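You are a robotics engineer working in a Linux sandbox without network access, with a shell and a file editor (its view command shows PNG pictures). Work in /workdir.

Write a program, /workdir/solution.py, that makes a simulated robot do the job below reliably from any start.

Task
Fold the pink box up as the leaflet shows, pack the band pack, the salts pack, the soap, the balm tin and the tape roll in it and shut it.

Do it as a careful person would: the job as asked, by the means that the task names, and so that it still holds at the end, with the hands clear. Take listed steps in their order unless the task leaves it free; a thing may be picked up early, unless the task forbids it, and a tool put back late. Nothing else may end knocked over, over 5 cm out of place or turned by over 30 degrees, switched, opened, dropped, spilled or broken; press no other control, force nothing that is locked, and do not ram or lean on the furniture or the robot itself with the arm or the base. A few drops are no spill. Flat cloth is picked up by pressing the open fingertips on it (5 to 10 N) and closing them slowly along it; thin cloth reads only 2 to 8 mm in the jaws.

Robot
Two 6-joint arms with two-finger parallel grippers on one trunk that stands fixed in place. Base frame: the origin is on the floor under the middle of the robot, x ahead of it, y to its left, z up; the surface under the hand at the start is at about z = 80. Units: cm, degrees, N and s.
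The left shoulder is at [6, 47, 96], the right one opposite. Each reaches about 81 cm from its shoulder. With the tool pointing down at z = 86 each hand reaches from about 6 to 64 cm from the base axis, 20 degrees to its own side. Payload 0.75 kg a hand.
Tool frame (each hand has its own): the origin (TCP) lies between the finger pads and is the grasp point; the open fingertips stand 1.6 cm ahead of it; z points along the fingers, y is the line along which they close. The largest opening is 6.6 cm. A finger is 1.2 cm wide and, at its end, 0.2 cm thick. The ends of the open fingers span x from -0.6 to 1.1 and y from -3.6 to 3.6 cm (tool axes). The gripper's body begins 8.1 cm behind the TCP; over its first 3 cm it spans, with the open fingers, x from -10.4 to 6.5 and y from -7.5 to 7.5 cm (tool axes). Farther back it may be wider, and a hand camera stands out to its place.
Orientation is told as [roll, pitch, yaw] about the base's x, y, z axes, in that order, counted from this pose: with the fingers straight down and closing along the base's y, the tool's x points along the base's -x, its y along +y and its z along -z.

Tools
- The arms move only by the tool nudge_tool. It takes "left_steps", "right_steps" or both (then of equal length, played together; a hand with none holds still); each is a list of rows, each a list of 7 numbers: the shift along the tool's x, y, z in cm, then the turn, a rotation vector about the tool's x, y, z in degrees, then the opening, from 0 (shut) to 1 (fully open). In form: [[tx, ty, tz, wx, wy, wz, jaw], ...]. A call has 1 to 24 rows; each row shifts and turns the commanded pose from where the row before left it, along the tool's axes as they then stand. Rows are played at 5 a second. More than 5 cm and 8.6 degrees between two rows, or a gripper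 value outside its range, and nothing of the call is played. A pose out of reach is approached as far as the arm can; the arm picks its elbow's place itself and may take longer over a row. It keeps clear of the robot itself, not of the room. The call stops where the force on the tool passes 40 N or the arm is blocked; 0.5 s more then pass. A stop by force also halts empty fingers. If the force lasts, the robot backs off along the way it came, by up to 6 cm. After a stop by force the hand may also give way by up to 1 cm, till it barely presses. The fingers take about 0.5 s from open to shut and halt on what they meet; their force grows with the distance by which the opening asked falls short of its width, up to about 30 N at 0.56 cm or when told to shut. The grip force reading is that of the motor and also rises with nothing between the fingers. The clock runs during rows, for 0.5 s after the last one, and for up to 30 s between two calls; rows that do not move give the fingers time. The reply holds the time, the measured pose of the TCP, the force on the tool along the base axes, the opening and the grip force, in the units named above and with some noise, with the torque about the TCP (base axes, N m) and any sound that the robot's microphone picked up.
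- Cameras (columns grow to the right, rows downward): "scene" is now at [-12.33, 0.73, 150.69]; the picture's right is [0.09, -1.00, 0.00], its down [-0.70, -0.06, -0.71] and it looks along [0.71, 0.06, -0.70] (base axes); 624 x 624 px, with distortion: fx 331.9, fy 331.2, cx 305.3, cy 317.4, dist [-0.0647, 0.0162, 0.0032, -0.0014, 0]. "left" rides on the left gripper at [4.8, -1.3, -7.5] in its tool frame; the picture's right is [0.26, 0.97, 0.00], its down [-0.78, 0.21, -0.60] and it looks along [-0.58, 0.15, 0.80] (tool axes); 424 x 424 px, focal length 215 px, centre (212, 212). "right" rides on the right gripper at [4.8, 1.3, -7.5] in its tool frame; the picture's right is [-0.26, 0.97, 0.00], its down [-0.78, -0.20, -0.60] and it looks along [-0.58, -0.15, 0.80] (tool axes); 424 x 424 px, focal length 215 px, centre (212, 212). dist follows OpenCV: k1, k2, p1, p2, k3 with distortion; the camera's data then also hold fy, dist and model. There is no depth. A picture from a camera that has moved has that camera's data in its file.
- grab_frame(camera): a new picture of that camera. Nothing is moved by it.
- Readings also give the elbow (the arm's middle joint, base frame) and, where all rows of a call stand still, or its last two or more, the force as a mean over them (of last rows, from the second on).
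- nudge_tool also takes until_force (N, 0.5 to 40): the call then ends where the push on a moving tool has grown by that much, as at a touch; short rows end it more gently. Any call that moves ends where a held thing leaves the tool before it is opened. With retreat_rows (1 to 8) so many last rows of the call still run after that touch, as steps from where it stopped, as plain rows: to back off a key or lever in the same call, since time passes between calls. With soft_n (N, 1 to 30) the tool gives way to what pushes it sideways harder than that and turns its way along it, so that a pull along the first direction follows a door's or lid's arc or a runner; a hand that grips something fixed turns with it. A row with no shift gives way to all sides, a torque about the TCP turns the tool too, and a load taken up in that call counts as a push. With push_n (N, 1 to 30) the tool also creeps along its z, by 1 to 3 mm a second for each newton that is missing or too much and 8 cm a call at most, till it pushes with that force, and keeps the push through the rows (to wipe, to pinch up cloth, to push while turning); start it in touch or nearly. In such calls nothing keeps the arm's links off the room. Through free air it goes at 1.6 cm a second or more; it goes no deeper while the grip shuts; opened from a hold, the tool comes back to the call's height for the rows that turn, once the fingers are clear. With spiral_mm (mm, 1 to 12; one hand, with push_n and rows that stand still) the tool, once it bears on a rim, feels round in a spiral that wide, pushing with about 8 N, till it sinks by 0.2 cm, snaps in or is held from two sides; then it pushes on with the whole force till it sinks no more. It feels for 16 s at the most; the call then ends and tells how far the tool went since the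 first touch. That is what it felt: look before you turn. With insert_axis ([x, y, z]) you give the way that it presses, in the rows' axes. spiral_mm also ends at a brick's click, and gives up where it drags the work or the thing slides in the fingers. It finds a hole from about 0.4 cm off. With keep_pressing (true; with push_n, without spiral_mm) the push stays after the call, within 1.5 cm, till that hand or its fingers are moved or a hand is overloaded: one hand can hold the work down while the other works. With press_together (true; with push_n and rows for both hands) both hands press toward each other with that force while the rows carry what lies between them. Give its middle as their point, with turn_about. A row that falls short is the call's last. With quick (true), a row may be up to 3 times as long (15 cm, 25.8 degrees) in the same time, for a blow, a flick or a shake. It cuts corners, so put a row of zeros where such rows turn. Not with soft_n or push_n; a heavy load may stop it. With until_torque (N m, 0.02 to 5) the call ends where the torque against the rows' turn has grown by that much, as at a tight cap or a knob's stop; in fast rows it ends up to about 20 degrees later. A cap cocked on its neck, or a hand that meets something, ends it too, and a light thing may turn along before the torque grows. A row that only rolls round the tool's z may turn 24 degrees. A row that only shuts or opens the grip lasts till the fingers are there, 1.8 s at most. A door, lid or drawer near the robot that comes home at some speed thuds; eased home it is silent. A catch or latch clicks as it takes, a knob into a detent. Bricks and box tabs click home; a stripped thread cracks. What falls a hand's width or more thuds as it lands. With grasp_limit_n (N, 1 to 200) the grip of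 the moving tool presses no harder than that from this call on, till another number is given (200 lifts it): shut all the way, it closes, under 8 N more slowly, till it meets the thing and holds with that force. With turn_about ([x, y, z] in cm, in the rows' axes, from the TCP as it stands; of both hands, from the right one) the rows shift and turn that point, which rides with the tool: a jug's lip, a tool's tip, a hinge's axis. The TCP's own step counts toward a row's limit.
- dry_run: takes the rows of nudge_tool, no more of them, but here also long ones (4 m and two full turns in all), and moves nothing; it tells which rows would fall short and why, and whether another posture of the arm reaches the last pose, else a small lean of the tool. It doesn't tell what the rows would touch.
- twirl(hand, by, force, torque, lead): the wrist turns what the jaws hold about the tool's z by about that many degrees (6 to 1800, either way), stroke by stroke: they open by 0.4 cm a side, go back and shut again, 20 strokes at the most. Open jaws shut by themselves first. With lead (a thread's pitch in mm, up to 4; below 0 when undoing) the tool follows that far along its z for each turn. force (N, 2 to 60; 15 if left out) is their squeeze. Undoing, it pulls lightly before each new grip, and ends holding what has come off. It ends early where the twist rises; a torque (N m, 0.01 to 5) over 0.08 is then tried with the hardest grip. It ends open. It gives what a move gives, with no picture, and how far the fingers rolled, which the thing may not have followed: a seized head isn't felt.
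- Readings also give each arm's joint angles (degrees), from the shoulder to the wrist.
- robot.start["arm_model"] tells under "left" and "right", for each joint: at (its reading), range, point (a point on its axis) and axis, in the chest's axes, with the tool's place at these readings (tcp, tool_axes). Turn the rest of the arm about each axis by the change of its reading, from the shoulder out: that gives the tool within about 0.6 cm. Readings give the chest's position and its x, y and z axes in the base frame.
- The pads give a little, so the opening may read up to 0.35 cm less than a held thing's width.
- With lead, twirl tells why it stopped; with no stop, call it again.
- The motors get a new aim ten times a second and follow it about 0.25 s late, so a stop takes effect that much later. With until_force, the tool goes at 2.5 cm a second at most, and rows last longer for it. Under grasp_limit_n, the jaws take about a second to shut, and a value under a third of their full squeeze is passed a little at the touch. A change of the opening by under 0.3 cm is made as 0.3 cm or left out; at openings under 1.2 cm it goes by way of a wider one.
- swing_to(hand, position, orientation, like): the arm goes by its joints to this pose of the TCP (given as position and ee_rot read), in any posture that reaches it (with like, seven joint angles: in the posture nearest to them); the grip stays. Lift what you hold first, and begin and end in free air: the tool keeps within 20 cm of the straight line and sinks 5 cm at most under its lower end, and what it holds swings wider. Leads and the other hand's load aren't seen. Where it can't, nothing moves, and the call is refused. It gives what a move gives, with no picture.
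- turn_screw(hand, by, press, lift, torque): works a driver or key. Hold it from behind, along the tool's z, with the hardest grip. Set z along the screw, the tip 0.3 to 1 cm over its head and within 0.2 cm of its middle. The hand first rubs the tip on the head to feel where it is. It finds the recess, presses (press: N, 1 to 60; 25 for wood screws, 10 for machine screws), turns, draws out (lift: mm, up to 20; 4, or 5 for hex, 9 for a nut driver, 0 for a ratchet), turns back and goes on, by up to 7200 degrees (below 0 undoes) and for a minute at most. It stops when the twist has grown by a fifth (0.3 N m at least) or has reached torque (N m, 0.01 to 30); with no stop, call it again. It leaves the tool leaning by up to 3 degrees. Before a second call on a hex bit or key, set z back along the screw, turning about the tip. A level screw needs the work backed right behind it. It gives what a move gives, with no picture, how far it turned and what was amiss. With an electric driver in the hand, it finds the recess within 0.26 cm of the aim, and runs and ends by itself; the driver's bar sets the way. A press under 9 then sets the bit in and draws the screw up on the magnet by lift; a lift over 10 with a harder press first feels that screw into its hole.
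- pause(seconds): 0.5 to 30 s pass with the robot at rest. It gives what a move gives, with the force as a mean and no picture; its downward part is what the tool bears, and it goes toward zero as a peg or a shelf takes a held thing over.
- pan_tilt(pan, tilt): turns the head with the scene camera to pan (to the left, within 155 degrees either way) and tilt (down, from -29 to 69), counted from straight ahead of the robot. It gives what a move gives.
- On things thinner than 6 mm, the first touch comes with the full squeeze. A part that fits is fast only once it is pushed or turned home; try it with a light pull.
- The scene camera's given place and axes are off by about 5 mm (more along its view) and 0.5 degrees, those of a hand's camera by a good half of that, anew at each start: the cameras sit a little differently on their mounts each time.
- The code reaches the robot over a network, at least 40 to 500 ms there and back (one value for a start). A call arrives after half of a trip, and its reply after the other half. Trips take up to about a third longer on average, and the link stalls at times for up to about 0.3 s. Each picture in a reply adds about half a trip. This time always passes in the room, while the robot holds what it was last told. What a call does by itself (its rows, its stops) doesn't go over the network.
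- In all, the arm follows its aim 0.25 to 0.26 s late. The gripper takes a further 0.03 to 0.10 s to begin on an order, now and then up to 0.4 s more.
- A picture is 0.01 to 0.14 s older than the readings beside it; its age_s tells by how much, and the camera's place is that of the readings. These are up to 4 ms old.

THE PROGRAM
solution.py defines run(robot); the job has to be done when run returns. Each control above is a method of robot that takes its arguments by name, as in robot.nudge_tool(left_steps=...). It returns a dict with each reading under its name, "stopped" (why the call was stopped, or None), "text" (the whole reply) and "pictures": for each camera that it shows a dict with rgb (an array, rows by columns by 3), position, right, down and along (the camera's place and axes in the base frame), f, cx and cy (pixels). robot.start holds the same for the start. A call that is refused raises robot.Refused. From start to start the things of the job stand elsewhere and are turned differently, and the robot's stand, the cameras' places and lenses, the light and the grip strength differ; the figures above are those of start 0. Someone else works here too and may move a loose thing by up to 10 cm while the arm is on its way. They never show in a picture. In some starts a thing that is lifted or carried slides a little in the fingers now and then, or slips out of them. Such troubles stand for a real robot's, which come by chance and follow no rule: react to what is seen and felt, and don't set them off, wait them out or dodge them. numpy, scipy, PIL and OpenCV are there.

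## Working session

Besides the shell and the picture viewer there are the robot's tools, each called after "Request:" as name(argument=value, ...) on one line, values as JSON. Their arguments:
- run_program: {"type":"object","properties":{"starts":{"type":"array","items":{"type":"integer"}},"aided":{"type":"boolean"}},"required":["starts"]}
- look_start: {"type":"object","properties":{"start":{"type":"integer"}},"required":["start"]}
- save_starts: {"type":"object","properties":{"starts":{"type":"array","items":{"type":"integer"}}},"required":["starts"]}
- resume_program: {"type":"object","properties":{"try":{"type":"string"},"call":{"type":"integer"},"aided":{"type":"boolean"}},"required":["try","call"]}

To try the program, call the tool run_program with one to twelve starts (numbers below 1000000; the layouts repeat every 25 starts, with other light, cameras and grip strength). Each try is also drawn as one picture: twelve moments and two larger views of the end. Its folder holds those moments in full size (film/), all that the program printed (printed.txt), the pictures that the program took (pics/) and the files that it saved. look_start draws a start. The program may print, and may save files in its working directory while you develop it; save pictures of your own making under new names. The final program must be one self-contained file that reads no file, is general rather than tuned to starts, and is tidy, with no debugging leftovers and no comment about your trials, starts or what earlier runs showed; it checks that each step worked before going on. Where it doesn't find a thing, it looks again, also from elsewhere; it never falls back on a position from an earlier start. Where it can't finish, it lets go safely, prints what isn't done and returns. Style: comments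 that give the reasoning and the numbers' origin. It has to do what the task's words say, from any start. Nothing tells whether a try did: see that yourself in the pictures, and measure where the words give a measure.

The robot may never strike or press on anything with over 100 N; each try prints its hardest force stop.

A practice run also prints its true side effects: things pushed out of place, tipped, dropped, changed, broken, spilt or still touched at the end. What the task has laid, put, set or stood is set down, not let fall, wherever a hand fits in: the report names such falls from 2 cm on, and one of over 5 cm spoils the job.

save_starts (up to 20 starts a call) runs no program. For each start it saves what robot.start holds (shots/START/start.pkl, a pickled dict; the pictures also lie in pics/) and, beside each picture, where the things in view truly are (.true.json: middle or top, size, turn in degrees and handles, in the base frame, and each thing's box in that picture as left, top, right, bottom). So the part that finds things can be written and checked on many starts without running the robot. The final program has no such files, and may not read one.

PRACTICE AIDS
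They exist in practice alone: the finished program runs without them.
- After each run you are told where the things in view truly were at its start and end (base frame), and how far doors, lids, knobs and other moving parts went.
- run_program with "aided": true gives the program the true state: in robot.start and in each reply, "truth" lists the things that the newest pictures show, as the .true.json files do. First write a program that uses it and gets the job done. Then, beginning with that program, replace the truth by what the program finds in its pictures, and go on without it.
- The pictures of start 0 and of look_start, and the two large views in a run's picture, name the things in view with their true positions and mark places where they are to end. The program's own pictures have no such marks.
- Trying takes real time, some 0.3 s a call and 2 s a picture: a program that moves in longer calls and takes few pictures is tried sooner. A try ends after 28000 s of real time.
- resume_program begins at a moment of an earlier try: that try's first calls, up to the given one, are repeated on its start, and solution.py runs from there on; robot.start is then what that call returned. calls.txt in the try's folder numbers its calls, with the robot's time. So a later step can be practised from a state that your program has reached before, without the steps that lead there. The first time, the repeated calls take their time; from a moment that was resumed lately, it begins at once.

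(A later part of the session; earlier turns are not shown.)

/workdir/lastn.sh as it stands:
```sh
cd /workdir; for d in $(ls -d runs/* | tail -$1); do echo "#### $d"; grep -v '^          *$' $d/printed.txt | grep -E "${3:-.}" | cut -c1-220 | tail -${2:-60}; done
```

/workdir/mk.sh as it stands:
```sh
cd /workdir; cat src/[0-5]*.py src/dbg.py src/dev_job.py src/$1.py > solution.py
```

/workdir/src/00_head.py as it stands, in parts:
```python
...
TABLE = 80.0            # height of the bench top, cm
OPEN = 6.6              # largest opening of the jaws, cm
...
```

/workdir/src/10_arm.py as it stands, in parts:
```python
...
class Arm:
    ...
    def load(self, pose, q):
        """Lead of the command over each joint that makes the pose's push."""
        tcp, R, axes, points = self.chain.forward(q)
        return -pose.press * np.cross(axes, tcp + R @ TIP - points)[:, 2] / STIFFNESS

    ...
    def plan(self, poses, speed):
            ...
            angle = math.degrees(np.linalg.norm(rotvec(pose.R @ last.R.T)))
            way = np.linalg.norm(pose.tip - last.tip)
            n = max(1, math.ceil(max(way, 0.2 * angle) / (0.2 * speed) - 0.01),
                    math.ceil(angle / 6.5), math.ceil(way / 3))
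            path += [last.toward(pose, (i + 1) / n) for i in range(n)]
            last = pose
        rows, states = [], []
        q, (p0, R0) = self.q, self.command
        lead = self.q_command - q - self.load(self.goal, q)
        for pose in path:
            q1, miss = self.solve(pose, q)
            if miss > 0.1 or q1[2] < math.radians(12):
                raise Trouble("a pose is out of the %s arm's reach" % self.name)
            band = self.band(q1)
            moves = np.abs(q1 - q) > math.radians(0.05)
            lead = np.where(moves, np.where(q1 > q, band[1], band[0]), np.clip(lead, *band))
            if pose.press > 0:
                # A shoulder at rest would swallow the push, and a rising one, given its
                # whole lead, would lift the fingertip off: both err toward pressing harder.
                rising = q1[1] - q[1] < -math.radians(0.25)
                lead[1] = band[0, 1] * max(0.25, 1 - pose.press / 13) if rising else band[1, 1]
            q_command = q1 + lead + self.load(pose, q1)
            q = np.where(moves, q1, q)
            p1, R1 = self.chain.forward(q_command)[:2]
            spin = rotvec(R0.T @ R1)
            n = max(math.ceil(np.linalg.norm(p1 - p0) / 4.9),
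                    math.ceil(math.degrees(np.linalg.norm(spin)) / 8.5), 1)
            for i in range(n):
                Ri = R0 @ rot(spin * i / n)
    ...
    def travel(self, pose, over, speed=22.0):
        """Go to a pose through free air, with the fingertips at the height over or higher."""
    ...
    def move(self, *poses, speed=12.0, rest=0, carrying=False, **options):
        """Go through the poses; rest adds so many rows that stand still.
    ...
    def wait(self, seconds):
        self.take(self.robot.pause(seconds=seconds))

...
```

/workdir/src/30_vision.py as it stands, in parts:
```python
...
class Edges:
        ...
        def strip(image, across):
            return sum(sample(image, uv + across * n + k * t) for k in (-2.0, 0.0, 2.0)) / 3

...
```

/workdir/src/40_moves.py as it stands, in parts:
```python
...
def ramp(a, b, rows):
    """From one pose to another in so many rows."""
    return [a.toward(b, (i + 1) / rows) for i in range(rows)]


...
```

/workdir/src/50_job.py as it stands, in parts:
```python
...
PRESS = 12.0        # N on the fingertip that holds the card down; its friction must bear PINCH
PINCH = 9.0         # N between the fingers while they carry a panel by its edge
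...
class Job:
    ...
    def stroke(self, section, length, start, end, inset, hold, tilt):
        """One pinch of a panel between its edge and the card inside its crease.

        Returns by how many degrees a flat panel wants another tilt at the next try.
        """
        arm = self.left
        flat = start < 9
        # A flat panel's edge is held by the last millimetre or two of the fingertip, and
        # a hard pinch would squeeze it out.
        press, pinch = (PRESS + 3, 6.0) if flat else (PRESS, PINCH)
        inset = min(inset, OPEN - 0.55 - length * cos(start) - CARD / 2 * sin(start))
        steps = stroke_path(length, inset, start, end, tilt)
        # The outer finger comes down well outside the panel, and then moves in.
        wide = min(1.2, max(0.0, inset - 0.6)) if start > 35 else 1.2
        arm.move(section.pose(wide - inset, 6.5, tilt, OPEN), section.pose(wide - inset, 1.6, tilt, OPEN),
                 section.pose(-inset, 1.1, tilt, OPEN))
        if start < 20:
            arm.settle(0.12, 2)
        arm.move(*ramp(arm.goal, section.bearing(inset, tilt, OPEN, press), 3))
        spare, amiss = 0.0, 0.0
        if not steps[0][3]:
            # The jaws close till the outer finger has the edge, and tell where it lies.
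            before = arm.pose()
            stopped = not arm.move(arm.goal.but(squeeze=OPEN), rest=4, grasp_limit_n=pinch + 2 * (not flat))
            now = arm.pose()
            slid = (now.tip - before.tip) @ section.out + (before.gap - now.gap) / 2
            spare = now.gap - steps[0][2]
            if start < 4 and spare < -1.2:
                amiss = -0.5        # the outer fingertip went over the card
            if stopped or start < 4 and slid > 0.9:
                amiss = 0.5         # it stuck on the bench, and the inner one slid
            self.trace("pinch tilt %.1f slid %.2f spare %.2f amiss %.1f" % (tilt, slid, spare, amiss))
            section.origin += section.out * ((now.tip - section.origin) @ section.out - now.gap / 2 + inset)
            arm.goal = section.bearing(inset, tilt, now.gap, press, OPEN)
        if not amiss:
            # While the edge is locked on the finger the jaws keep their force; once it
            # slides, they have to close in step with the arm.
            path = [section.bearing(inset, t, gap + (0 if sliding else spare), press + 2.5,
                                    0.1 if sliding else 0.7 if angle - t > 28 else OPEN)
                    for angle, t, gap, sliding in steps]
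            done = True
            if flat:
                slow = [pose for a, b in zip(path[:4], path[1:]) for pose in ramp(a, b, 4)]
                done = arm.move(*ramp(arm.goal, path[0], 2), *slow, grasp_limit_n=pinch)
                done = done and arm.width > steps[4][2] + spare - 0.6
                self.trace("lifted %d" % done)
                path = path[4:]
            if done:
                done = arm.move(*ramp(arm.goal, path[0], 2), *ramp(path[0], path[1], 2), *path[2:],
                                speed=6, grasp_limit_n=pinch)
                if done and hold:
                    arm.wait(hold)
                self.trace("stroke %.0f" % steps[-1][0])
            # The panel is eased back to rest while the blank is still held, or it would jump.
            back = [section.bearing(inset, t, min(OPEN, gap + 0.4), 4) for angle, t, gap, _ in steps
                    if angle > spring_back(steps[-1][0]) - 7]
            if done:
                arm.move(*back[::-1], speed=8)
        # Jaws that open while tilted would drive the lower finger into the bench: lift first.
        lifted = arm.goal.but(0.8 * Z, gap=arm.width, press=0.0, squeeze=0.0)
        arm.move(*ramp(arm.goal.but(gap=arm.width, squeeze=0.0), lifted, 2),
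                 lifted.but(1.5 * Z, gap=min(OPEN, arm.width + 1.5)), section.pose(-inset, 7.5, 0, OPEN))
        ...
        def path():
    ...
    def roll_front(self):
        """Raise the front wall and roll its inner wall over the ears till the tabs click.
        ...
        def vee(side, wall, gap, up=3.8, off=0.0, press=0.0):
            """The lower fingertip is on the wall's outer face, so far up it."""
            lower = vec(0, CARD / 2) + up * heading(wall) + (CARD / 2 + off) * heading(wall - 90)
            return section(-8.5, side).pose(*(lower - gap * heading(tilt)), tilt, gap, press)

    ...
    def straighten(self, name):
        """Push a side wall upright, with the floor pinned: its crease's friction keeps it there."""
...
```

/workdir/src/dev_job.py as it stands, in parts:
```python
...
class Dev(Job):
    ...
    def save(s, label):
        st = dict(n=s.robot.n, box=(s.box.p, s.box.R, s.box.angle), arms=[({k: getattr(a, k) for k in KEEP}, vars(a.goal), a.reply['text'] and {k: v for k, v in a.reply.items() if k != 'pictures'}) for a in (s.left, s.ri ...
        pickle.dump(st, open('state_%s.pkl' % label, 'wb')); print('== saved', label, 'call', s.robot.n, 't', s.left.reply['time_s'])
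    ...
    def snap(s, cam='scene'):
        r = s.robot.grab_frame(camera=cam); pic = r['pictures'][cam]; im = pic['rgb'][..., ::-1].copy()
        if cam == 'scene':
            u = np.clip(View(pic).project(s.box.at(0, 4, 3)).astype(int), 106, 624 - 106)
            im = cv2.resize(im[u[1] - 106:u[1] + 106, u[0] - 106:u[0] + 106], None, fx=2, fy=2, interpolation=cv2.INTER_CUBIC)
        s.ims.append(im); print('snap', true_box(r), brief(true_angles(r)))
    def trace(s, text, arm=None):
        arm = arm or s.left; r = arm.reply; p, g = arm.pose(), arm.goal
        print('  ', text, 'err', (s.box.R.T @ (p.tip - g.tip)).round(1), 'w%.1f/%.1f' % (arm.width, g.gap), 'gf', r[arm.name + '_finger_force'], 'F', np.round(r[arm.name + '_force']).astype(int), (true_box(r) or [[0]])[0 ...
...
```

Request:
run_program(starts=[16,12], aided=true)

```text
start 16: the program ran to its end; ended at 506 s after 264 calls; force stops 1, the hardest at 50 N; side effects: kit box is still touched; picture: runs/032_start16/film.png
truly, at the start (base frame, cm): pink box middle [49.6, 24.3, 80.1], turned -3.0 degrees; band pack middle [48.5, -4.4, 81.5], turned -87.0 degrees; pink box inside top [49.6, 24.5, 80.3], turned -3.0 degrees; salts pack middle [41.1, -4.2, 81.6], turned -94.0 degrees; soap middle [33.8, -4.3, 81.3], turned -88.0 degrees; balm tin middle [45.0, -14.2, 81.3], turned -90.0 degrees; tape roll middle [36.5, -14.2, 81.6], turned -90.0 degrees; dark goods tray middle [41.0, -9.0, 80.5], turned -90.0 degrees; add key middle [58.1, -10.5, 85.9], slid to -0.0 (shut 0.0, open 0.2); start key middle [58.1, -14.5, 85.9], slid to -0.0 (shut 0.0, open 0.2); pink box left front ear middle [35.4, 14.3, 80.1], turned to -0.0 degrees (shut 90.0, open 0.0); pink box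 left side middle [36.0, 25.0, 80.1], turned to 0.0 degrees (shut 90.0, open 0.0); clear key middle [58.1, -18.5, 85.9], slid to -0.0 (shut 0.0, open 0.2); hold timer middle [57.5, -14.5, 82.9], turned -90.0 degrees; pink box left back ear middle [36.6, 35.6, 80.1], turned to 0.0 degrees (shut 90.0, open 0.0); strap ring middle [54.7, -24.5, 80.2], turned 0.0 degrees
truly, at the end (base frame, cm): pink box middle [39.6, 23.2, 80.1], turned 2.0 degrees; band pack middle [48.5, -4.4, 81.5], turned -87.0 degrees; pink box inside top [39.6, 23.4, 80.3], turned 2.0 degrees; salts pack middle [41.1, -4.2, 81.6], turned -94.0 degrees; soap middle [33.8, -4.3, 81.3], turned -88.0 degrees; balm tin middle [45.0, -14.2, 81.3], turned -90.0 degrees; tape roll middle [36.5, -14.2, 81.6], turned -90.0 degrees; pink box right back ear middle [47.9, 32.1, 82.6], turned to 73.0 degrees (shut 90.0, open 0.0); pink box back wall middle [39.3, 33.9, 80.1], turned to 0.0 degrees (shut 90.0, open 0.0); pink box right side middle [50.8, 23.6, 82.6], turned to 90.9 degrees (shut 90.0, open 0.0); pink box right front ear middle [48.1, 15.6, 82.6], turned to 87.5 degrees (shut 90.0, open 0.0); pink box left back ear middle [30.9, 31.5, 82.6], turned to 74.2 degrees (shut 90.0, open 0.0); pink box front wall middle [40.0, 13.3, 81.8], turned to 42.4 degrees (shut 90.0, open 0.0); pink box inner wall middle [40.0, 13.1, 86.1], turned to 0.9 degrees (shut 90.0, open 0.0); pink box left side middle [28.5, 22.9, 82.6], turned to 89.8 degrees (shut 90.0, open 0.0); pink box wall top middle [40.0, 11.7, 83.8], turned to 78.3 degrees (shut 90.0, open 0.0)
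truly, parts that move: add key slides from 0 (shut) to 2 (open) mm: -0 at the start, -0 to -0 on the way, -0 at the end; start key slides from 0 (shut) to 2 (open) mm: -0 at the start, -0 to -0 on the way, -0 at the end; pink box left front ear turns from 90 (shut) to 0 (open) degrees: -0 at the start, -44.8 to 150.3 on the way, 86.4 at the end; pink box left side turns from 90 (shut) to 0 (open) degrees: 0 at the start, 0 to 150.7 on the way, 89.8 at the end; clear key slides from 0 (shut) to 2 (open) mm: -0 at the start, -0 to -0 on the way, -0 at the end; pink box left back ear turns from 90 (shut) to 0 (open) degrees: 0 at the start, -44.7 to 137.4 on the way, 74.2 at the end; pink box front wall turns from 90 (shut) to 0 (open) degrees: -0 at the start, -0.5 to 93.5 on the way, 42.4 at the end; pink box wall top turns from 90 (shut) to 0 (open) degrees: -0 at the start, -0 to 143.5 on the way, 78.3 at the end

start 12: the program ran to its end; ended at 359 s after 188 calls; force stops 3, the hardest at 53 N; side effects: kit box left front ear is still touched; picture: runs/032_start12/film.png
truly, at the start (base frame, cm): pink box middle [37.5, 15.6, 80.1], turned -12.0 degrees; band pack middle [43.4, -15.1, 81.5], turned -88.0 degrees; pink box inside top [37.5, 15.8, 80.3], turned -12.0 degrees; salts pack middle [36.0, -14.8, 81.6], turned -95.0 degrees; soap middle [28.7, -14.8, 81.3], turned -89.0 degrees; balm tin middle [39.7, -24.9, 81.3], turned -91.0 degrees; tape roll middle [31.2, -24.8, 81.6], turned -91.0 degrees; pink box wall top middle [34.7, 2.5, 80.1], turned to -0.0 degrees (shut 90.0, open 0.0); pink box front wall middle [35.3, 5.2, 80.1], turned to -0.0 degrees (shut 90.0, open 0.0); pink box left front ear middle [22.0, 7.9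, 80.1], turned to -0.0 degrees (shut 90.0, open 0.0); pink box inner wall middle [34.2, -0.2, 80.1], turned to -0.0 degrees (shut 90.0, open 0.0); pink box left side middle [24.2, 18.4, 80.1], turned to 0.0 degrees (shut 90.0, open 0.0); dark goods tray middle [35.8, -19.6, 80.5], turned -91.0 degrees; pink box right front ear middle [48.6, 2.3, 80.1], turned to -0.0 degrees (shut 90.0, open 0.0); add key middle [53.1, -20.5, 85.9], slid to -0.0 (shut 0.0, open 0.2); start key middle [53.1, -24.5, 85.9], slid to -0.0 (shut 0.0, open 0.2)
truly, at the end (base frame, cm): pink box middle [30.4, 21.0, 80.2], turned -7.0 degrees; band pack middle [43.4, -15.1, 81.5], turned -88.0 degrees; pink box inside top [30.4, 21.1, 80.3], turned -7.0 degrees; salts pack middle [36.0, -14.8, 81.6], turned -95.0 degrees; soap middle [28.7, -14.8, 81.3], turned -89.0 degrees; balm tin middle [39.7, -24.9, 81.3], turned -91.0 degrees; tape roll middle [31.2, -24.8, 81.6], turned -91.0 degrees; pink box right side middle [41.8, 19.6, 82.6], turned to 80.7 degrees (shut 90.0, open 0.0); pink box right front ear middle [40.7, 8.9, 82.6], turned to -1.0 degrees (shut 90.0, open 0.0); pink box right back ear middle [43.1, 30.1, 82.6], turned to -1.0 degrees (shut 90.0, open 0.0); pink box front wall middle [29.1, 10.4, 80.2], turned to 0.0 degrees (shut 90.0, open 0.0); pink box back wall middle [31.6, 31.5, 80.1], turned to -0.0 degrees (shut 90.0, open 0.0); pink box wall top middle [28.8, 7.6, 80.2], turned to -0.0 degrees (shut 90.0, open 0.0); pink box inner wall middle [28.5, 4.9, 80.2], turned to 0.0 degrees (shut 90.0, open 0.0); middle bench drawer middle [45.0, 15.0, 66.8], slid to 0.0 (shut 0.0, open 36.0); pink box right lid wing middle [45.3, 40.4, 80.2], turned to 0.0 degrees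 (shut 90.0, open 0.0)
truly, parts that move: pink box wall top turns from 90 (shut) to 0 (open) degrees: -0 at the start, -0.1 to -0 on the way, -0 at the end; pink box front wall turns from 90 (shut) to 0 (open) degrees: -0 at the start, -0 to 0.3 on the way, 0 at the end; pink box left front ear turns from 90 (shut) to 0 (open) degrees: -0 at the start, -50 to -0 on the way, -26.2 at the end; pink box inner wall turns from 90 (shut) to 0 (open) degrees: -0 at the start, -0.1 to -0 on the way, 0 at the end; pink box left side turns from 90 (shut) to 0 (open) degrees: 0 at the start, 0 to 152.1 on the way, 88.4 at the end; pink box right front ear turns from 90 (shut) to 0 (open) degrees: -0 at the start, -3.6 to 0.2 on the way, -1 at the end; add key slides from 0 (shut) to 2 (open) mm: -0 at the start, -0 to -0 on the way, -0 at the end; start key slides from 0 (shut) to 2 (open) mm: -0 at the start, -0 to -0 on the way, -0 at the end
```

```bash
cd /workdir; sh lastn.sh 2 200 | grep -v "^look" | cut -c1-190
```

```text
#### runs/032_start12
   pinch tilt -2.0 slid 0.32 spare -0.29 amiss 0.0 err [ 0.1  0.3 -0.1] w5.8/6.6 gf 6.4 F [ 2  4 14] [37.3, 15.6] 
   lifted 0 err [ 0.5  0.1 -0.3] w3.3/5.6 gf 0.1 F [-2  2 12] [36.9, 15.8] 
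   pinch tilt -2.0 slid 0.26 spare -0.45 amiss 0.0 err [ 0.   0.3 -0.1] w5.6/6.6 gf 4.2 F [-1  3  9] [36.8, 15.8] 
   lifted 0 err [ 0.4  0.  -0.2] w3.8/5.4 gf 0.0 F [-2  3 14] [36.6, 15.9] side-=4
   pinch tilt -1.0 slid 0.26 spare -0.41 amiss 0.0 err [ 0.1  0.3 -0.1] w5.6/6.6 gf 7.0 F [-2  7 13] [36.6, 16.0] 
   lifted 1 err [-0.1 -0.   0.1] w5.5/5.4 gf 5.1 F [-12   8  24] [36.6, 16.0] side-=29
   STOP 25 stopped in row 10 (left hand): the force on the tool passed its limit at 40 N (the readings are from after the
   stroke 67 err [0. 0. 0.] w5.2/4.8 gf 5.1 F [ 8 -7  5] [36.7, 15.9] side-=59
   pinch tilt 1.0 slid 0.53 spare -0.66 amiss 0.0 err [ 0.   0.6 -0.1] w5.4/6.6 gf 9.7 F [ 0  2 14] [37.2, 15.9] 
   stroke 97 err [0.5 0.1 0.1] w2.8/3.6 gf 0.0 F [-9  6 25] [37.3, 15.8] side-=111
   STOP 33 stopped in row 2 (left hand): the force on the tool passed its limit at 53 N (the readings are from after the 
   STOP 38 stopped in row 15 (left hand): the force on the tool passed its limit at 40 N (the readings are from after the
   stroke 150 err [0. 0. 0.] w2.0/1.8 gf 4.4 F [ 5 -4  5] [38.2, 15.5] side-=143 backE-=-15 frontE-=-15
   stroke 150 err [ 0.2 -0.   0.5] w2.1/2.2 gf 0.4 F [-14   8  26] [40.7, 15.2] side-=152 backE-=-50 frontE-=-50
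== saved side- call 47 t 104.3
   pinch tilt -2.0 slid 0.72 spare -0.29 amiss 0.0 err [-0.2  0.3 -0.1] w5.8/6.6 gf 11.2 F [ 4 -3 18] [39.8, 20.5] 
   lifted 0 err [-1.4  0.7 -0.8] w3.3/5.6 gf 0.0 F [ 6 -2 16] [39.2, 20.6] 
   pinch tilt -2.0 slid 0.49 spare -0.08 amiss 0.0 err [-0.   0.2 -0.1] w6.0/6.6 gf 7.3 F [ 2  0 14] [39.7, 20.5] 
   lifted 0 err [-1.6  0.7 -1. ] w2.6/5.8 gf 0.1 F [ 1 -1 16] [39.1, 20.6] 
   pinch tilt -2.0 slid 0.06 spare -0.02 amiss 0.0 err [-0.3  0.3 -0.2] w6.0/6.6 gf 6.5 F [-9  6 14] [39.4, 20.5] 
   lifted 0 err [-1.6  0.9 -1. ] w3.0/5.8 gf 0.1 F [-1  2 12] [38.6, 20.7] 
   pinch tilt -2.0 slid 0.36 spare -0.23 amiss 0.0 err [-0.3  0.2 -0.2] w5.8/6.6 gf 5.7 F [ 0  1 16] [38.7, 20.6] 
   lifted 0 err [-1.6  0.9 -0.9] w3.2/5.6 gf 0.0 F [ 4 -3 15] [37.6, 21.0] 
   pinch tilt -2.0 slid 0.72 spare -0.23 amiss 0.0 err [-0.1  0.1 -0.2] w5.8/6.6 gf 7.0 F [-9  6 20] [37.9, 20.9] 
   lifted 0 err [-1.6  0.8 -0.9] w3.2/5.6 gf 0.0 F [ 2 -3 16] [37.1, 21.1] 
   pinch tilt -2.0 slid 0.38 spare 0.02 amiss 0.0 err [-0.1  0.4 -0.2] w6.1/6.6 gf 4.2 F [-12  10  21] [37.5, 21.1] 
   lifted 0 err [-1.5  0.8 -1. ] w3.1/5.9 gf 0.0 F [ 1 -1 15] [36.9, 21.2] 
   pinch tilt -1.9 slid 0.42 spare -0.45 amiss 0.0 err [-0.1  0.2 -0.2] w5.6/6.6 gf 7.1 F [-7  7 17] [37.1, 21.1] 
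   lifted 0 err [-1.5  0.7 -1. ] w2.8/5.4 gf 0.0 F [ 3 -3 16] [36.5, 21.3] 
   pinch tilt -1.8 slid 0.36 spare -0.11 amiss 0.0 err [-0.1  0.  -0.1] w6.0/6.6 gf 4.4 F [ 6 -2 20] [36.7, 21.2] 
   lifted 0 err [-1.1  0.8 -0.8] w4.1/5.7 gf 0.1 F [ 7 -4 13] [35.9, 21.5] 
   pinch tilt -1.2 slid 1.97 spare -1.77 amiss 0.5 err [ 0.4  0.3 -0.1] w4.3/6.6 gf 2.3 F [ 1  4 15] [36.0, 21.3] side+=0
   pinch tilt -0.8 slid -0.00 spare 0.37 amiss 0.0 err [-0.5  0.1 -0.2] w6.4/6.6 gf 4.6 F [-12   8  17] [35.8, 21.3] 
   lifted 0 err [-1.2  0.8 -0.9] w4.0/6.2 gf 0.1 F [ 4 -4 13] [34.8, 21.6] 
   pinch tilt -0.6 slid 0.03 spare 0.21 amiss 0.0 err [-0.4  0.  -0.3] w6.3/6.6 gf 7.2 F [-11   7  14] [34.8, 21.6] 
   lifted 0 err [-1.   0.6 -1. ] w3.9/6.0 gf 0.0 F [ 4 -1  6] [33.9, 21.8] 
   pinch tilt -0.2 slid 0.15 spare 0.09 amiss 0.0 err [-0.4  0.1 -0.3] w6.1/6.6 gf 6.4 F [-7  3 14] [33.9, 21.7] 
   lifted 0 err [-1.2  0.7 -1. ] w3.5/5.9 gf 0.1 F [ 2 -1  5] [32.9, 21.9] 
   pinch tilt -0.2 slid 0.50 spare -0.10 amiss 0.0 err [-0.2 -0.  -0.3] w6.0/6.6 gf 6.5 F [-9  6 17] [33.0, 21.8] 
   lifted 1 err [-0.6  0.6 -0.6] w5.4/5.7 gf 3.6 F [ 9 -1  6] [31.9, 22.0] side+=26
   stroke 68 err [-1.   0.7 -1.9] w0.1/5.1 gf 0.1 F [ 3 -1  6] [31.7, 21.9] side+=8
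   pinch tilt 0.6 slid 0.33 spare 0.09 amiss 0.0 err [-0.2  0.2 -0.3] w6.1/6.6 gf 8.2 F [-10   9  14] [31.9, 21.7] 
   lifted 1 err [-0.5  0.1 -0.6] w5.5/5.9 gf 5.7 F [15 -8  2] [30.8, 21.6] side+=34
   stroke 71 err [-0.9  0.6 -1.3] w1.7/5.2 gf 0.1 F [5 0 9] [30.4, 21.5] side+=13
   pinch tilt 1.0 slid 0.81 spare -1.16 amiss 0.0 err [-0.1  0.2 -0.3] w4.9/6.6 gf 2.6 F [-7  6  6] [30.4, 21.3] 
   stroke 76 err [0.5 0.7 0.6] w4.5/3.8 gf 8.9 F [12  2 19] [30.0, 21.5] side+=70
   pinch tilt 1.0 slid 0.77 spare -1.10 amiss 0.0 err [-0.3  0.1 -0.3] w5.0/6.6 gf 4.0 F [-4  5  8] [30.4, 21.0] side+=37
   stroke 144 err [0.2 0.7 0.2] w1.2/0.9 gf 5.8 F [10  1 16] [30.0, 21.2] side+=136 frontE+=-4 backE+=-4
Traceback (most recent call last):
  File "solution.py", line 1197, in run
    try: script(J)
         ~~~~~~^^^
  File "solution.py", line 1209, in script
    J.fold('side+', 88, 150, 10); J.save('sides')
    ~~~~~~^^^^^^^^^^^^^^^^^^^^^^
  File "solution.py", line 950, in fold
    raise Trouble("the %s panel would not fold" % name)
<run_path>.Trouble: the side+ panel would not fold
#### runs/032_start16
   pinch tilt -2.0 slid 0.01 spare 0.35 amiss 0.0 err [-0.2  0.1  0. ] w6.4/6.6 gf 4.9 F [-5  4 18] [49.6, 24.3] 
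   lifted 0 err [ 0.3  0.4 -0.7] w2.0/6.2 gf 0.0 F [-3  2  8] [48.1, 24.3] 
   pinch tilt -2.0 slid 0.10 spare 0.21 amiss 0.0 err [-0.2  0.1  0.1] w6.3/6.6 gf 4.6 F [-8  5 21] [48.0, 24.2] 
   lifted 0 err [ 0.2  0.4 -0.6] w1.9/6.1 gf 0.0 F [-3  2  8] [46.5, 24.1] 
   pinch tilt -1.9 slid 0.06 spare 0.41 amiss 0.0 err [-0.2  0.1  0.1] w6.5/6.6 gf 6.5 F [-7  5 24] [46.6, 24.0] 
   lifted 0 err [ 0.2  0.4 -0.7] w1.9/6.3 gf 0.3 F [-4  1  8] [45.0, 24.1] 
   pinch tilt -1.9 slid 0.04 spare 0.46 amiss 0.0 err [-0.2  0.   0.1] w6.5/6.6 gf 7.6 F [-7  3 23] [44.8, 24.0] 
   lifted 0 err [ 0.2  0.3 -0.7] w2.0/6.3 gf 0.3 F [-4  2  7] [43.2, 24.1] 
   pinch tilt -1.9 slid 0.07 spare 0.41 amiss 0.0 err [-0.1  0.1  0.1] w6.5/6.6 gf 5.8 F [-6  7 29] [42.9, 24.0] 
   lifted 0 err [ 0.4  0.3 -0.5] w2.9/6.3 gf 0.2 F [-3  3  8] [41.9, 24.0] 
   pinch tilt -1.9 slid 0.07 spare -0.12 amiss 0.0 err [0.1 0.1 0.1] w5.9/6.6 gf 4.8 F [-3  3 15] [41.7, 24.0] 
   lifted 0 err [ 0.4  0.3 -0.4] w3.1/5.7 gf 0.0 F [-1  2  9] [41.0, 24.0] 
   pinch tilt -2.0 slid 0.08 spare -0.32 amiss 0.0 err [0.  0.1 0.1] w5.7/6.6 gf 4.3 F [-4  6 19] [40.7, 24.0] 
   lifted 1 err [ 0.1  0.3 -0. ] w5.6/5.5 gf 5.1 F [-13   9  24] [40.8, 24.0] side-=26
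   stroke 63 err [ 0.7  0.3 -1.1] w2.2/4.9 gf 0.1 F [-7  3  3] [40.5, 24.0] side-=8
   pinch tilt -0.0 slid 0.14 spare -0.34 amiss 0.0 err [0.  0.1 0.1] w5.7/6.6 gf 8.1 F [-6  2 14] [40.7, 23.7] 
   lifted 1 err [ 0.1  0.3 -0. ] w5.5/5.4 gf 6.6 F [-7  7 23] [40.7, 23.7] side-=34
   stroke 71 err [ 0.2  0.3 -0. ] w5.0/4.8 gf 4.2 F [-16  11  31] [41.1, 23.6] side-=66
   STOP 63 stopped in row 2 (left hand): the force on the tool passed its limit at 50 N (the readings are from after the 
   pinch tilt 1.0 slid 0.31 spare -0.42 amiss 0.0 err [0.1 0.2 0. ] w5.7/6.6 gf 8.4 F [-3  2 14] [41.4, 23.8] 
   stroke 141 err [ 0.1  0.4 -0. ] w0.8/0.9 gf 1.5 F [-9  2 24] [41.6, 23.7] side-=136 backE-=-5 frontE-=-5
   stroke 150 err [ 0.2  0.3 -0.1] w2.4/2.4 gf 2.5 F [-10   5  21] [42.3, 23.5] side-=151 backE-=-45 frontE-=-45
== saved side- call 80 t 164.2
   pinch tilt -2.0 slid -0.03 spare 0.38 amiss 0.0 err [-0.3  0.   0.1] w6.4/6.6 gf 4.0 F [-15   7  22] [39.9, 25.1] 
   lifted 0 err [-1.4 -0.1 -0.5] w2.5/6.2 gf 0.1 F [-6  2 16] [40.2, 25.1] 
   pinch tilt -1.8 slid 0.00 spare -0.04 amiss 0.0 err [-0.4  0.1  0.1] w6.0/6.6 gf 7.8 F [-12   7  19] [40.6, 25.1] 
   lifted 1 err [-0.4 -0.1  0.2] w5.7/5.8 gf 7.0 F [13 -7 19] [40.1, 25.2] side+=27
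   stroke 64 err [-1.4 -0.5 -1.6] w0.0/5.2 gf 0.1 F [-2 -3 14] [40.8, 25.5] side+=8
   pinch tilt -0.1 slid 0.05 spare 0.14 amiss 0.0 err [-0.4  0.1  0.2] w6.2/6.6 gf 3.9 F [-9  4 23] [40.6, 25.6] 
   lifted 1 err [-0.5 -0.1  0.3] w5.8/5.9 gf 4.3 F [13 -7 20] [40.1, 25.6] side+=37
   stroke 71 err [-0.5 -0.7  0.4] w5.2/5.2 gf 3.5 F [ 1 -2 26] [40.1, 25.6] side+=71
   pinch tilt 1.0 slid 0.10 spare -0.29 amiss 0.0 err [-0.4  0.1  0.2] w5.8/6.6 gf 8.4 F [-11   7  22] [40.6, 25.9] 
   stroke 145 err [-0.2 -0.7  0.5] w1.1/0.9 gf 8.8 F [ 1 -2 22] [40.4, 25.9] side+=138 frontE+=-7 backE+=-7
   stroke 150 err [-0.3 -0.6  0.4] w2.4/2.5 gf 1.4 F [ 3 -3 18] [40.4, 26.3] side+=153 frontE+=-53 backE+=-53
== saved sides call 136 t 282.5
   ear err [0.4 0.3 0.3] w1.1/0.4 gf 10.9 F [-4  3 12] [42.4, 27.3] frontE+=144 side+=62 backE+=-9
   ear err [-0.  -0.5  0. ] w1.8/0.4 gf 8.1 F [-7  2 10] [43.7, 26.3] backE+=132 side+=59
   ear err [-0.4  0.4  0. ] w0.5/0.4 gf 7.0 F [3 0 6] [43.9, 26.3] frontE-=150 side-=74 backE-=-18
   ear err [-0.5 -0.2 -0.1] w0.9/0.4 gf 13.4 F [-1 -2 11] [42.7, 25.6] backE-=137
snap ([42.5, 25.1, 80.2], 4.0, 0) backE-=74 side-=73 backE+=73 frontE-=81 side+=74
== saved ears call 184 t 367.9
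   pinch tilt -1.7 slid 0.00 spare 0.10 amiss 0.0 err [-0.1  0.3 -0.2] w6.2/6.6 gf 7.0 F [-8  7 21] [39.7, 25.7] 
   lifted 1 err [-0.7  0.3 -0.4] w6.0/5.9 gf 5.8 F [  7 -11  14] [39.5, 26.0] inner=14 top=16
   stroke 64 err [-1.1 -0.  -0.6] w5.6/5.4 gf 5.2 F [-8 -5 26] [39.6, 26.0] inner=14 top=49
   pinch tilt 1.0 slid 0.21 spare 0.06 amiss 0.0 err [-0.2  0.3 -0.2] w6.1/6.6 gf 9.1 F [-13  13  21] [40.1, 25.8] 
   stroke 82 err [-1.2 -0.2 -0.6] w5.0/5.0 gf 8.4 F [-6 -7 22] [40.2, 26.1] inner=12 top=69
   pinch tilt 1.0 slid 0.17 spare -0.01 amiss 0.0 err [-0.3  0.5 -0.2] w6.1/6.6 gf 9.0 F [-10  10  22] [40.6, 26.2] 
   stroke 139 err [-1.  -0.  -0.6] w0.9/1.0 gf 1.6 F [-9 -2 20] [40.6, 26.2] inner=5 top=144 frontE-=88 frontE+=88
snap ([41.1, 26.4, 80.2], 1.0, 0) inner=2 top=81 frontE-=81 frontE+=77 side-=90 side+=76 backE-=74
== saved inner call 222 t 434.6
   pinch tilt -2.0 slid 0.05 spare 0.38 amiss 0.0 err [-0.1  0.4 -0.1] w6.4/6.6 gf 4.5 F [-10  12  24] [41.2, 26.6] 
   lifted 1 err [-0.5  0.2 -0.5] w6.0/6.2 gf 5.5 F [ 7 -9 14] [41.1, 26.7] front=28 top=89 side-=88
   stroke 63 err [-0.9 -0.  -0.7] w5.4/5.7 gf 6.0 F [-7 -4 25] [41.2, 26.8] front=64 top=89 frontE+=92 frontE-=86 side-=85
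   pinch tilt 1.0 slid 0.01 spare 0.16 amiss 0.0 err [ 0.   0.6 -0.3] w6.2/6.6 gf 8.7 F [-11   9  25] [41.6, 27.0] 
   stroke 88 err [-0.8 -0.1 -0.9] w4.3/4.9 gf 3.5 F [-4 -6 18] [41.6, 27.3] front=94 top=71 frontE+=121 frontE-=122 side+=82 side-=82
snap ([41.9, 27.9, 80.2], 3.0, 0) top=75 front=43 frontE+=78 frontE-=81 side+=82 side-=82 backE-=74 backE+=73
== saved front call 242 t 468.1
   straight err [-0.2  0.3 -0. ] w3.2/2.6 gf 3.5 F [ 0  1 10] [41.6, 28.2] side+=89 frontE+=85
snap ([39.6, 23.2, 80.2], 2.0, 0) side-=90 frontE-=86 backE-=74 front=42 top=78 frontE+=88 side+=91
== saved placed call 260 t 497.9
-1 [np.float64(14.948383656308096), np.float64(15.640951106458353)]
Traceback (most recent call last):
  File "solution.py", line 1197, in run
    try: script(J)
         ~~~~~~^^^
  File "solution.py", line 1219, in script
    J.roll_front(); J.snap(); J.save('roll')
    ~~~~~~~~~~~~^^
  File "solution.py", line 1011, in roll_front
    right.travel(vee(side, wall, OPEN, 9.0, 0.6), TABLE + 14)
    ~~~~~~~~~~~~^^^^^^^^^^^^^^^^^^^^^^^^^^^^^^^^^^^^^^^^^^^^^
  File "solution.py", line 250, in travel
    raise Trouble("a pose is out of the %s arm's reach" % self.name)
<run_path>.Trouble: a pose is out of the right arm's reach
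```

```bash
cd /workdir; for d in runs/030_start3 runs/030_start12; do grep -v '^          *$' $d/printed.txt | grep -E "^side|rt " | python3 -c "
import sys,re,math
for l in sys.stdin:
    m=re.match(r'\s+(\S+)\s+rt (\S+) th (\S+) w (\S+) \| in u (\S+) v (\S+) \| out r (\S+) a (\S+) \| box (\S+) gf (\S+) (.*)',l)
    if not m: print(l.strip()); continue
    if m.group(1)=='hover': continue
    th,r,a=float(m.group(3)),float(m.group(7)),float(m.group(8))
    print(' %-5s rt%5s th%5s w%s u%s v%s r%.2f dep%5.2f box%s gf%s %s'%(m.group(1),m.group(2),m.group(3),m.group(4),m.group(5),m.group(6),r,r*math.radians(th-a),m.group(9),m.group(10),m.group(11).replace('  ',' ')))
"; done
```

```text
side- (1, 0)
side- -2.1 12 9 9
 press rt -1.7 th  0.0 w6.56 u-0.90 v0.29 r5.66 dep 0.06 box0.0 gf0 [ 0 1 17]
 pinch rt -2.1 th -0.0 w5.58 u-0.80 v0.30 r4.78 dep 0.06 box0.1 gf6 [-7 4 9]
 t1    rt  1.3 th  3.6 w5.30 u-0.55 v0.31 r4.75 dep 0.02 box0.1 gf6 [-3 2 13]
 t4    rt  4.2 th  6.9 w5.30 u-0.54 v0.35 r4.78 dep-0.01 box0.1 gf6 [-7 2 8]
 pause rt  4.3 th  7.0 w5.30 u-0.54 v0.34 r4.79 dep 0.00 box0.1 gf6 [-7 1 8]
 t8    rt  8.3 th 11.4 w5.27 u-0.54 v0.35 r4.77 dep-0.02 box0.1 gf9 [-9 2 10]
 t12   rt 11.8 th 15.1 w5.24 u-0.53 v0.39 r4.79 dep-0.07 box0.1 gf8 [-10  3 12]
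 t16   rt 16.0 th 19.7 w5.24 u-0.57 v0.39 r4.77 dep-0.07 box0.1 gf8 [-12  4 13]
 t21   rt 20.8 th  3.4 w3.74 u-0.28 v0.50 r3.63 dep-1.53 box0.2 gf0 [-6 2 2]
side- -2.1 16 6 6
 press rt -1.7 th  3.4 w6.53 u-0.96 v0.32 r5.57 dep 0.36 box0.0 gf0 [ 1 -2 26]
 pinch rt -2.2 th  3.4 w5.68 u-0.91 v0.32 r4.77 dep 0.33 box0.1 gf8 [-5 6 14]
 t1    rt  0.9 th  7.1 w5.68 u-0.90 v0.32 r4.78 dep 0.34 box0.1 gf8 [-6 2 16]
 t4    rt  3.9 th 10.7 w5.64 u-0.89 v0.34 r4.77 dep 0.32 box0.1 gf7 [-7 4 14]
 t8    rt  7.7 th 15.2 w5.64 u-0.90 v0.40 r4.79 dep 0.25 box0.1 gf6 [-8 3 14]
 t12   rt 11.6 th 19.8 w5.61 u-0.90 v0.42 r4.80 dep 0.24 box0.1 gf6 [-10  5 18]
 t16   rt 15.3 th 24.2 w5.58 u-0.92 v0.42 r4.79 dep 0.24 box0.1 gf5 [-12  4 17]
 t21   rt 20.6 th 30.3 w5.51 u-0.91 v0.45 r4.80 dep 0.21 box0.1 gf12 [-14  5 20]
side+ (-1, 0)
side+ -2.1 12 9 9
 press rt -2.6 th  0.0 w6.60 u-1.43 v0.31 r5.17 dep 0.14 box0.0 gf1 [ 3 0 22]
 pinch rt -2.7 th -0.0 w6.26 u-1.39 v0.31 r4.87 dep 0.14 box0.1 gf8 [-11  1 21]
 t1    rt  0.9 th  4.7 w6.26 u-1.40 v0.31 r4.86 dep 0.14 box0.1 gf8 [14 -3 16]
 t4    rt  4.0 th  8.6 w6.22 u-1.41 v0.31 r4.84 dep 0.13 box0.1 gf6 [16 -5 13]
 pause rt  4.1 th  8.8 w6.22 u-1.41 v0.32 r4.83 dep 0.13 box0.1 gf7 [16 -4 15]
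 t8    rt  7.7 th 13.5 w6.19 u-1.38 v0.29 r4.85 dep 0.17 box0.1 gf6 [16 -3 15]
 t12   rt 12.0 th 19.1 w6.12 u-1.37 v0.30 r4.83 dep 0.17 box0.1 gf8 [16 -4 14]
 t16   rt 15.5 th 23.6 w6.09 u-1.43 v0.27 r4.77 dep 0.17 box0.1 gf7 [16 -4 14]
 t21   rt 19.5 th  5.3 w4.35 u-1.27 v0.28 r3.24 dep-1.36 box0.1 gf0 [ 0 0 10]
side+ -2.1 16 6 6
 press rt -2.4 th  5.3 w6.60 u-1.32 v0.28 r5.27 dep 0.63 box0.0 gf0 [ 3 0 22]
 pinch rt -2.7 th  5.3 w6.15 u-1.29 v0.26 r4.85 dep 0.63 box0.0 gf8 [ 1 0 26]
 t1    rt  0.8 th  9.9 w6.12 u-1.33 v0.29 r4.80 dep 0.60 box0.0 gf6 [15 -4 17]
 t4    rt  3.7 th 13.7 w6.12 u-1.34 v0.28 r4.80 dep 0.61 box0.0 gf6 [18 -5 15]
 t8    rt  7.8 th 19.0 w6.09 u-1.32 v0.27 r4.81 dep 0.64 box0.0 gf5 [17 -4 16]
 t12   rt 11.5 th 23.4 w6.02 u-1.29 v0.25 r4.79 dep 0.64 box-0.2 gf12 [14 -4 15]
 t16   rt 15.2 th 28.1 w5.98 u-1.29 v0.26 r4.78 dep 0.63 box-0.2 gf5 [16 -4 15]
 t21   rt 20.0 th 32.5 w5.85 u-1.10 v0.25 r4.87 dep 0.59 box-0.6 gf4 [14 -4 16]
side- (1, 0)
side- -2.1 12 9 9
 press rt -1.8 th  0.0 w6.54 u-1.06 v0.36 r5.48 dep 0.00 box0.0 gf0 [-2 2 23]
 pinch rt -2.4 th  0.1 w5.70 u-0.99 v0.36 r4.71 dep 0.03 box0.1 gf8 [-3 12 15]
 t1    rt  0.9 th  3.9 w5.70 u-0.97 v0.41 r4.74 dep-0.03 box0.1 gf7 [-5 6 13]
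 t4    rt  3.9 th  7.3 w5.67 u-0.91 v0.45 r4.79 dep-0.08 box0.1 gf7 [-6 8 16]
 pause rt  4.0 th  7.4 w5.67 u-0.92 v0.46 r4.79 dep-0.09 box0.1 gf7 [-6 7 16]
 t8    rt  7.7 th 11.6 w5.64 u-0.93 v0.51 r4.80 dep-0.16 box0.1 gf6 [-8 6 15]
 t12   rt 11.6 th 16.2 w5.61 u-0.92 v0.57 r4.83 dep-0.22 box0.1 gf10 [-9 7 16]
 t16   rt 15.2 th 20.4 w5.58 u-0.92 v0.61 r4.86 dep-0.25 box0.1 gf9 [-10  6 17]
 t21   rt 20.1 th 26.1 w5.52 u-0.93 v0.71 r4.92 dep-0.34 box0.1 gf7 [-11  8 19]
side- -2.1 16 6 6
 press rt -2.3 th  7.0 w6.48 u-0.99 v0.40 r5.48 dep 0.67 box0.0 gf0 [ 2 1 29]
 pinch rt -2.4 th  7.2 w5.61 u-0.99 v0.41 r4.61 dep 0.56 box0.1 gf8 [-5 10 18]
 t1    rt  0.8 th 10.8 w5.61 u-0.98 v0.45 r4.65 dep 0.50 box0.1 gf8 [-6 9 20]
 t4    rt  3.8 th 14.3 w5.58 u-0.95 v0.49 r4.67 dep 0.45 box0.1 gf7 [-7 11 21]
 t8    rt  7.7 th 18.9 w5.55 u-0.96 v0.54 r4.68 dep 0.39 box0.1 gf6 [-10 11 22]
 t12   rt 11.6 th 23.4 w5.52 u-0.94 v0.61 r4.73 dep 0.33 box0.1 gf5 [-12  8 22]
 t16   rt 15.3 th 27.6 w5.49 u-0.95 v0.66 r4.77 dep 0.27 box0.1 gf4 [-12  9 24]
 t21   rt 20.2 th 33.3 w5.42 u-0.87 v0.72 r4.87 dep 0.27 box0.0 gf7 [-13 12 24]
side+ (1, 0)
side+ -2.1 12 9 9
 press rt -2.8 th  0.0 w6.60 u-1.54 v0.43 r5.06 dep 0.04 box0.1 gf0 [ 4 -1 22]
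 pinch rt -2.9 th  0.0 w6.42 u-1.55 v0.42 r4.87 dep 0.06 box0.2 gf9 [-4 1 12]
 t1    rt  0.5 th  4.4 w6.42 u-1.55 v0.39 r4.87 dep 0.08 box0.2 gf9 [11 -7 16]
 t4    rt  3.6 th  8.5 w6.39 u-1.57 v0.34 r4.85 dep 0.13 box0.2 gf8 [14 -9 15]
 pause rt  3.7 th  8.6 w6.39 u-1.48 v0.34 r4.94 dep 0.14 box0.1 gf8 [15 -9 14]
 t8    rt  7.4 th 13.5 w6.35 u-1.46 v0.30 r4.94 dep 0.19 box0.1 gf6 [14 -8 15]
 t12   rt 11.0 th  1.4 w5.30 u-1.38 v0.25 r3.98 dep-1.03 box0.1 gf0 [ 4 -3 12]
side+ -2.1 16 6 6
 press rt -2.2 th  1.4 w6.60 u-1.26 v0.40 r5.33 dep 0.14 box0.0 gf0 [-6 6 20]
 pinch rt -2.5 th  1.4 w6.23 u-1.19 v0.38 r5.04 dep 0.17 box0.0 gf5 [-4 5 24]
 t1    rt  0.7 th  5.5 w6.20 u-1.29 v0.34 r4.91 dep 0.21 box0.1 gf4 [14 -9 19]
 t4    rt  4.1 th  9.8 w6.14 u-1.16 v0.31 r5.00 dep 0.25 box0.0 gf7 [13 -8 18]
 t8    rt  7.7 th 14.3 w6.14 u-1.23 v0.24 r4.94 dep 0.31 box0.0 gf5 [15 -9 16]
 t12   rt 11.4 th 18.9 w6.08 u-1.18 v0.21 r4.95 dep 0.35 box-0.1 gf5 [15 -8 17]
 t16   rt 14.9 th 23.3 w6.04 u-1.15 v0.18 r4.95 dep 0.41 box-0.1 gf4 [15 -8 16]
 t21   rt 19.1 th  5.4 w4.65 u-1.00 v0.13 r3.71 dep-1.19 box-0.3 gf0 [ 5 -2 19]
```

```bash
cd /workdir
python3 - <<'E'
s=open('src/10_arm.py').read()
s=s.replace("""        lead = self.q_command - q - self.load(self.goal, q)
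""","""        lead = self.q_command - q - self.load(self.goal, q)
        rising, turned = False, q[1]
""")
s=s.replace("""            if pose.press > 0:
""","""            if not -math.radians(0.25) < q1[1] - turned < math.radians(0.05):
                rising, turned = q1[1] < turned, q1[1]
            if pose.press > 0:
""")
s=s.replace("""                rising = q1[1] - q[1] < -math.radians(0.25)
""","")
open('src/10_arm.py','w').write(s)
s=open('src/50_job.py').read()
s=s.replace("""        flat = start < 9
        # A flat panel's edge is held by the last millimetre or two of the fingertip, and
        # a hard pinch would squeeze it out.
        press, pinch = (PRESS + 3, 6.0) if flat else (PRESS, PINCH)
""","""        flat = start < 9
        # A flat panel's edge is held by the last millimetre or two of the fingertip, and
        # a hard pinch would squeeze it out.
        self.variant = getattr(self, "variant", int(abs(self.box.p[0]) * 100)) + flat
        rows, pinch = ((2, 7.0), (1, 7.0), (2, 4.5), (1, 10.0))[self.variant % 4] if flat else (1, PINCH)
        press = PRESS
""")
s=s.replace("grasp_limit_n=pinch + 2 * (not flat))","grasp_limit_n=PINCH + 2)")
a=s.index("            done = True\n            if flat:"); b=s.index("            # The panel is eased back")
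s=s[:a]+'''            slow = [pose for i, (a, b) in enumerate(zip(path, path[1:]))
                    for pose in ramp(a, b, 2 if i == 0 else rows if i < 5 else 1)]
            done = arm.move(*ramp(arm.goal, path[0], 2), *slow, speed=6.5, grasp_limit_n=pinch)
            if done and hold:
                arm.wait(hold)
            self.trace("stroke %.0f>%.0f rows %d pinch %.1f" % (start, steps[-1][0], rows, pinch))
'''+s[b:]
s=s.replace("press + 2.5","press + 2")
s=s.replace("right.travel(vee(side, wall, OPEN, 9.0, 0.6), TABLE + 14)","right.travel(vee(side, wall, OPEN, 9.0, 0.6), TABLE + 8)")
open('src/50_job.py','w').write(s)
E
cat > src/x10.py <<'E'
def script(J):
    J.load('032_start16', 'placed')
    J.roll_front(); J.snap(); J.save('roll')
E
sh mk.sh x10
```

```text
(no output)
```

Request:
resume_program(try="032_start16", call=260, aided=true)

```text
start 16: the program ran to its end; ended at 560 s after 43 calls; force stops 1, the hardest at 50 N; side effects: none; picture: runs/033_start16/film.png
truly, at the start (base frame, cm): pink box middle [49.6, 24.3, 80.1], turned -3.0 degrees; band pack middle [48.5, -4.4, 81.5], turned -87.0 degrees; pink box inside top [49.6, 24.5, 80.3], turned -3.0 degrees; salts pack middle [41.1, -4.2, 81.6], turned -94.0 degrees; soap middle [33.8, -4.3, 81.3], turned -88.0 degrees; balm tin middle [45.0, -14.2, 81.3], turned -90.0 degrees; tape roll middle [36.5, -14.2, 81.6], turned -90.0 degrees; dark goods tray middle [41.0, -9.0, 80.5], turned -90.0 degrees; add key middle [58.1, -10.5, 85.9], slid to -0.0 (shut 0.0, open 0.2); start key middle [58.1, -14.5, 85.9], slid to -0.0 (shut 0.0, open 0.2); pink box left front ear middle [35.4, 14.3, 80.1], turned to -0.0 degrees (shut 90.0, open 0.0); pink box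 left side middle [36.0, 25.0, 80.1], turned to 0.0 degrees (shut 90.0, open 0.0); clear key middle [58.1, -18.5, 85.9], slid to -0.0 (shut 0.0, open 0.2); hold timer middle [57.5, -14.5, 82.9], turned -90.0 degrees; pink box left back ear middle [36.6, 35.6, 80.1], turned to 0.0 degrees (shut 90.0, open 0.0); strap ring middle [54.7, -24.5, 80.2], turned 0.0 degrees
truly, at the end (base frame, cm): pink box middle [41.2, 27.8, 80.2], turned -12.0 degrees; band pack middle [48.5, -4.4, 81.5], turned -87.0 degrees; pink box inside top [41.2, 27.9, 80.3], turned -12.0 degrees; salts pack middle [41.1, -4.2, 81.6], turned -94.0 degrees; soap middle [33.8, -4.3, 81.3], turned -88.0 degrees; balm tin middle [45.0, -14.2, 81.3], turned -90.0 degrees; tape roll middle [36.5, -14.2, 81.6], turned -90.0 degrees; pink box right front ear middle [48.0, 17.6, 83.0], turned to 75.3 degrees (shut 90.0, open 0.0); pink box inner wall middle [39.0, 17.7, 85.9], turned to -0.3 degrees (shut 90.0, open 0.0); pink box wall top middle [38.7, 16.3, 83.6], turned to 81.7 degrees (shut 90.0, open 0.0); pink box right side middle [52.5, 25.3, 82.6], turned to 80.2 degrees (shut 90.0, open 0.0); pink box front wall middle [39.1, 18.0, 81.7], turned to 40.4 degrees (shut 90.0, open 0.0); pink box left front ear middle [31.4, 21.6, 82.6], turned to 85.4 degrees (shut 90.0, open 0.0); pink box right back ear middle [51.8, 34.3, 83.0], turned to 72.8 degrees (shut 90.0, open 0.0); pink box left side middle [30.2, 30.1, 82.6], turned to 89.1 degrees (shut 90.0, open 0.0); pink box back wall middle [43.4, 38.2, 80.2], turned to -0.1 degrees (shut 90.0, open 0.0)
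truly, parts that move: add key slides from 0 (shut) to 2 (open) mm: -0 at the start, -0 to -0 on the way, -0 at the end; start key slides from 0 (shut) to 2 (open) mm: -0 at the start, -0 to -0 on the way, -0 at the end; pink box left front ear turns from 90 (shut) to 0 (open) degrees: -0 at the start, -44.8 to 150.3 on the way, 85.4 at the end; pink box left side turns from 90 (shut) to 0 (open) degrees: 0 at the start, 0 to 150.7 on the way, 89.1 at the end; clear key slides from 0 (shut) to 2 (open) mm: -0 at the start, -0 to -0 on the way, -0 at the end; pink box left back ear turns from 90 (shut) to 0 (open) degrees: 0 at the start, -44.7 to 137.4 on the way, 74 at the end; pink box front wall turns from 90 (shut) to 0 (open) degrees: -0 at the start, -0.5 to 93.5 on the way, 40.4 at the end; pink box wall top turns from 90 (shut) to 0 (open) degrees: -0 at the start, -0 to 143.5 on the way, 81.7 at the end
```

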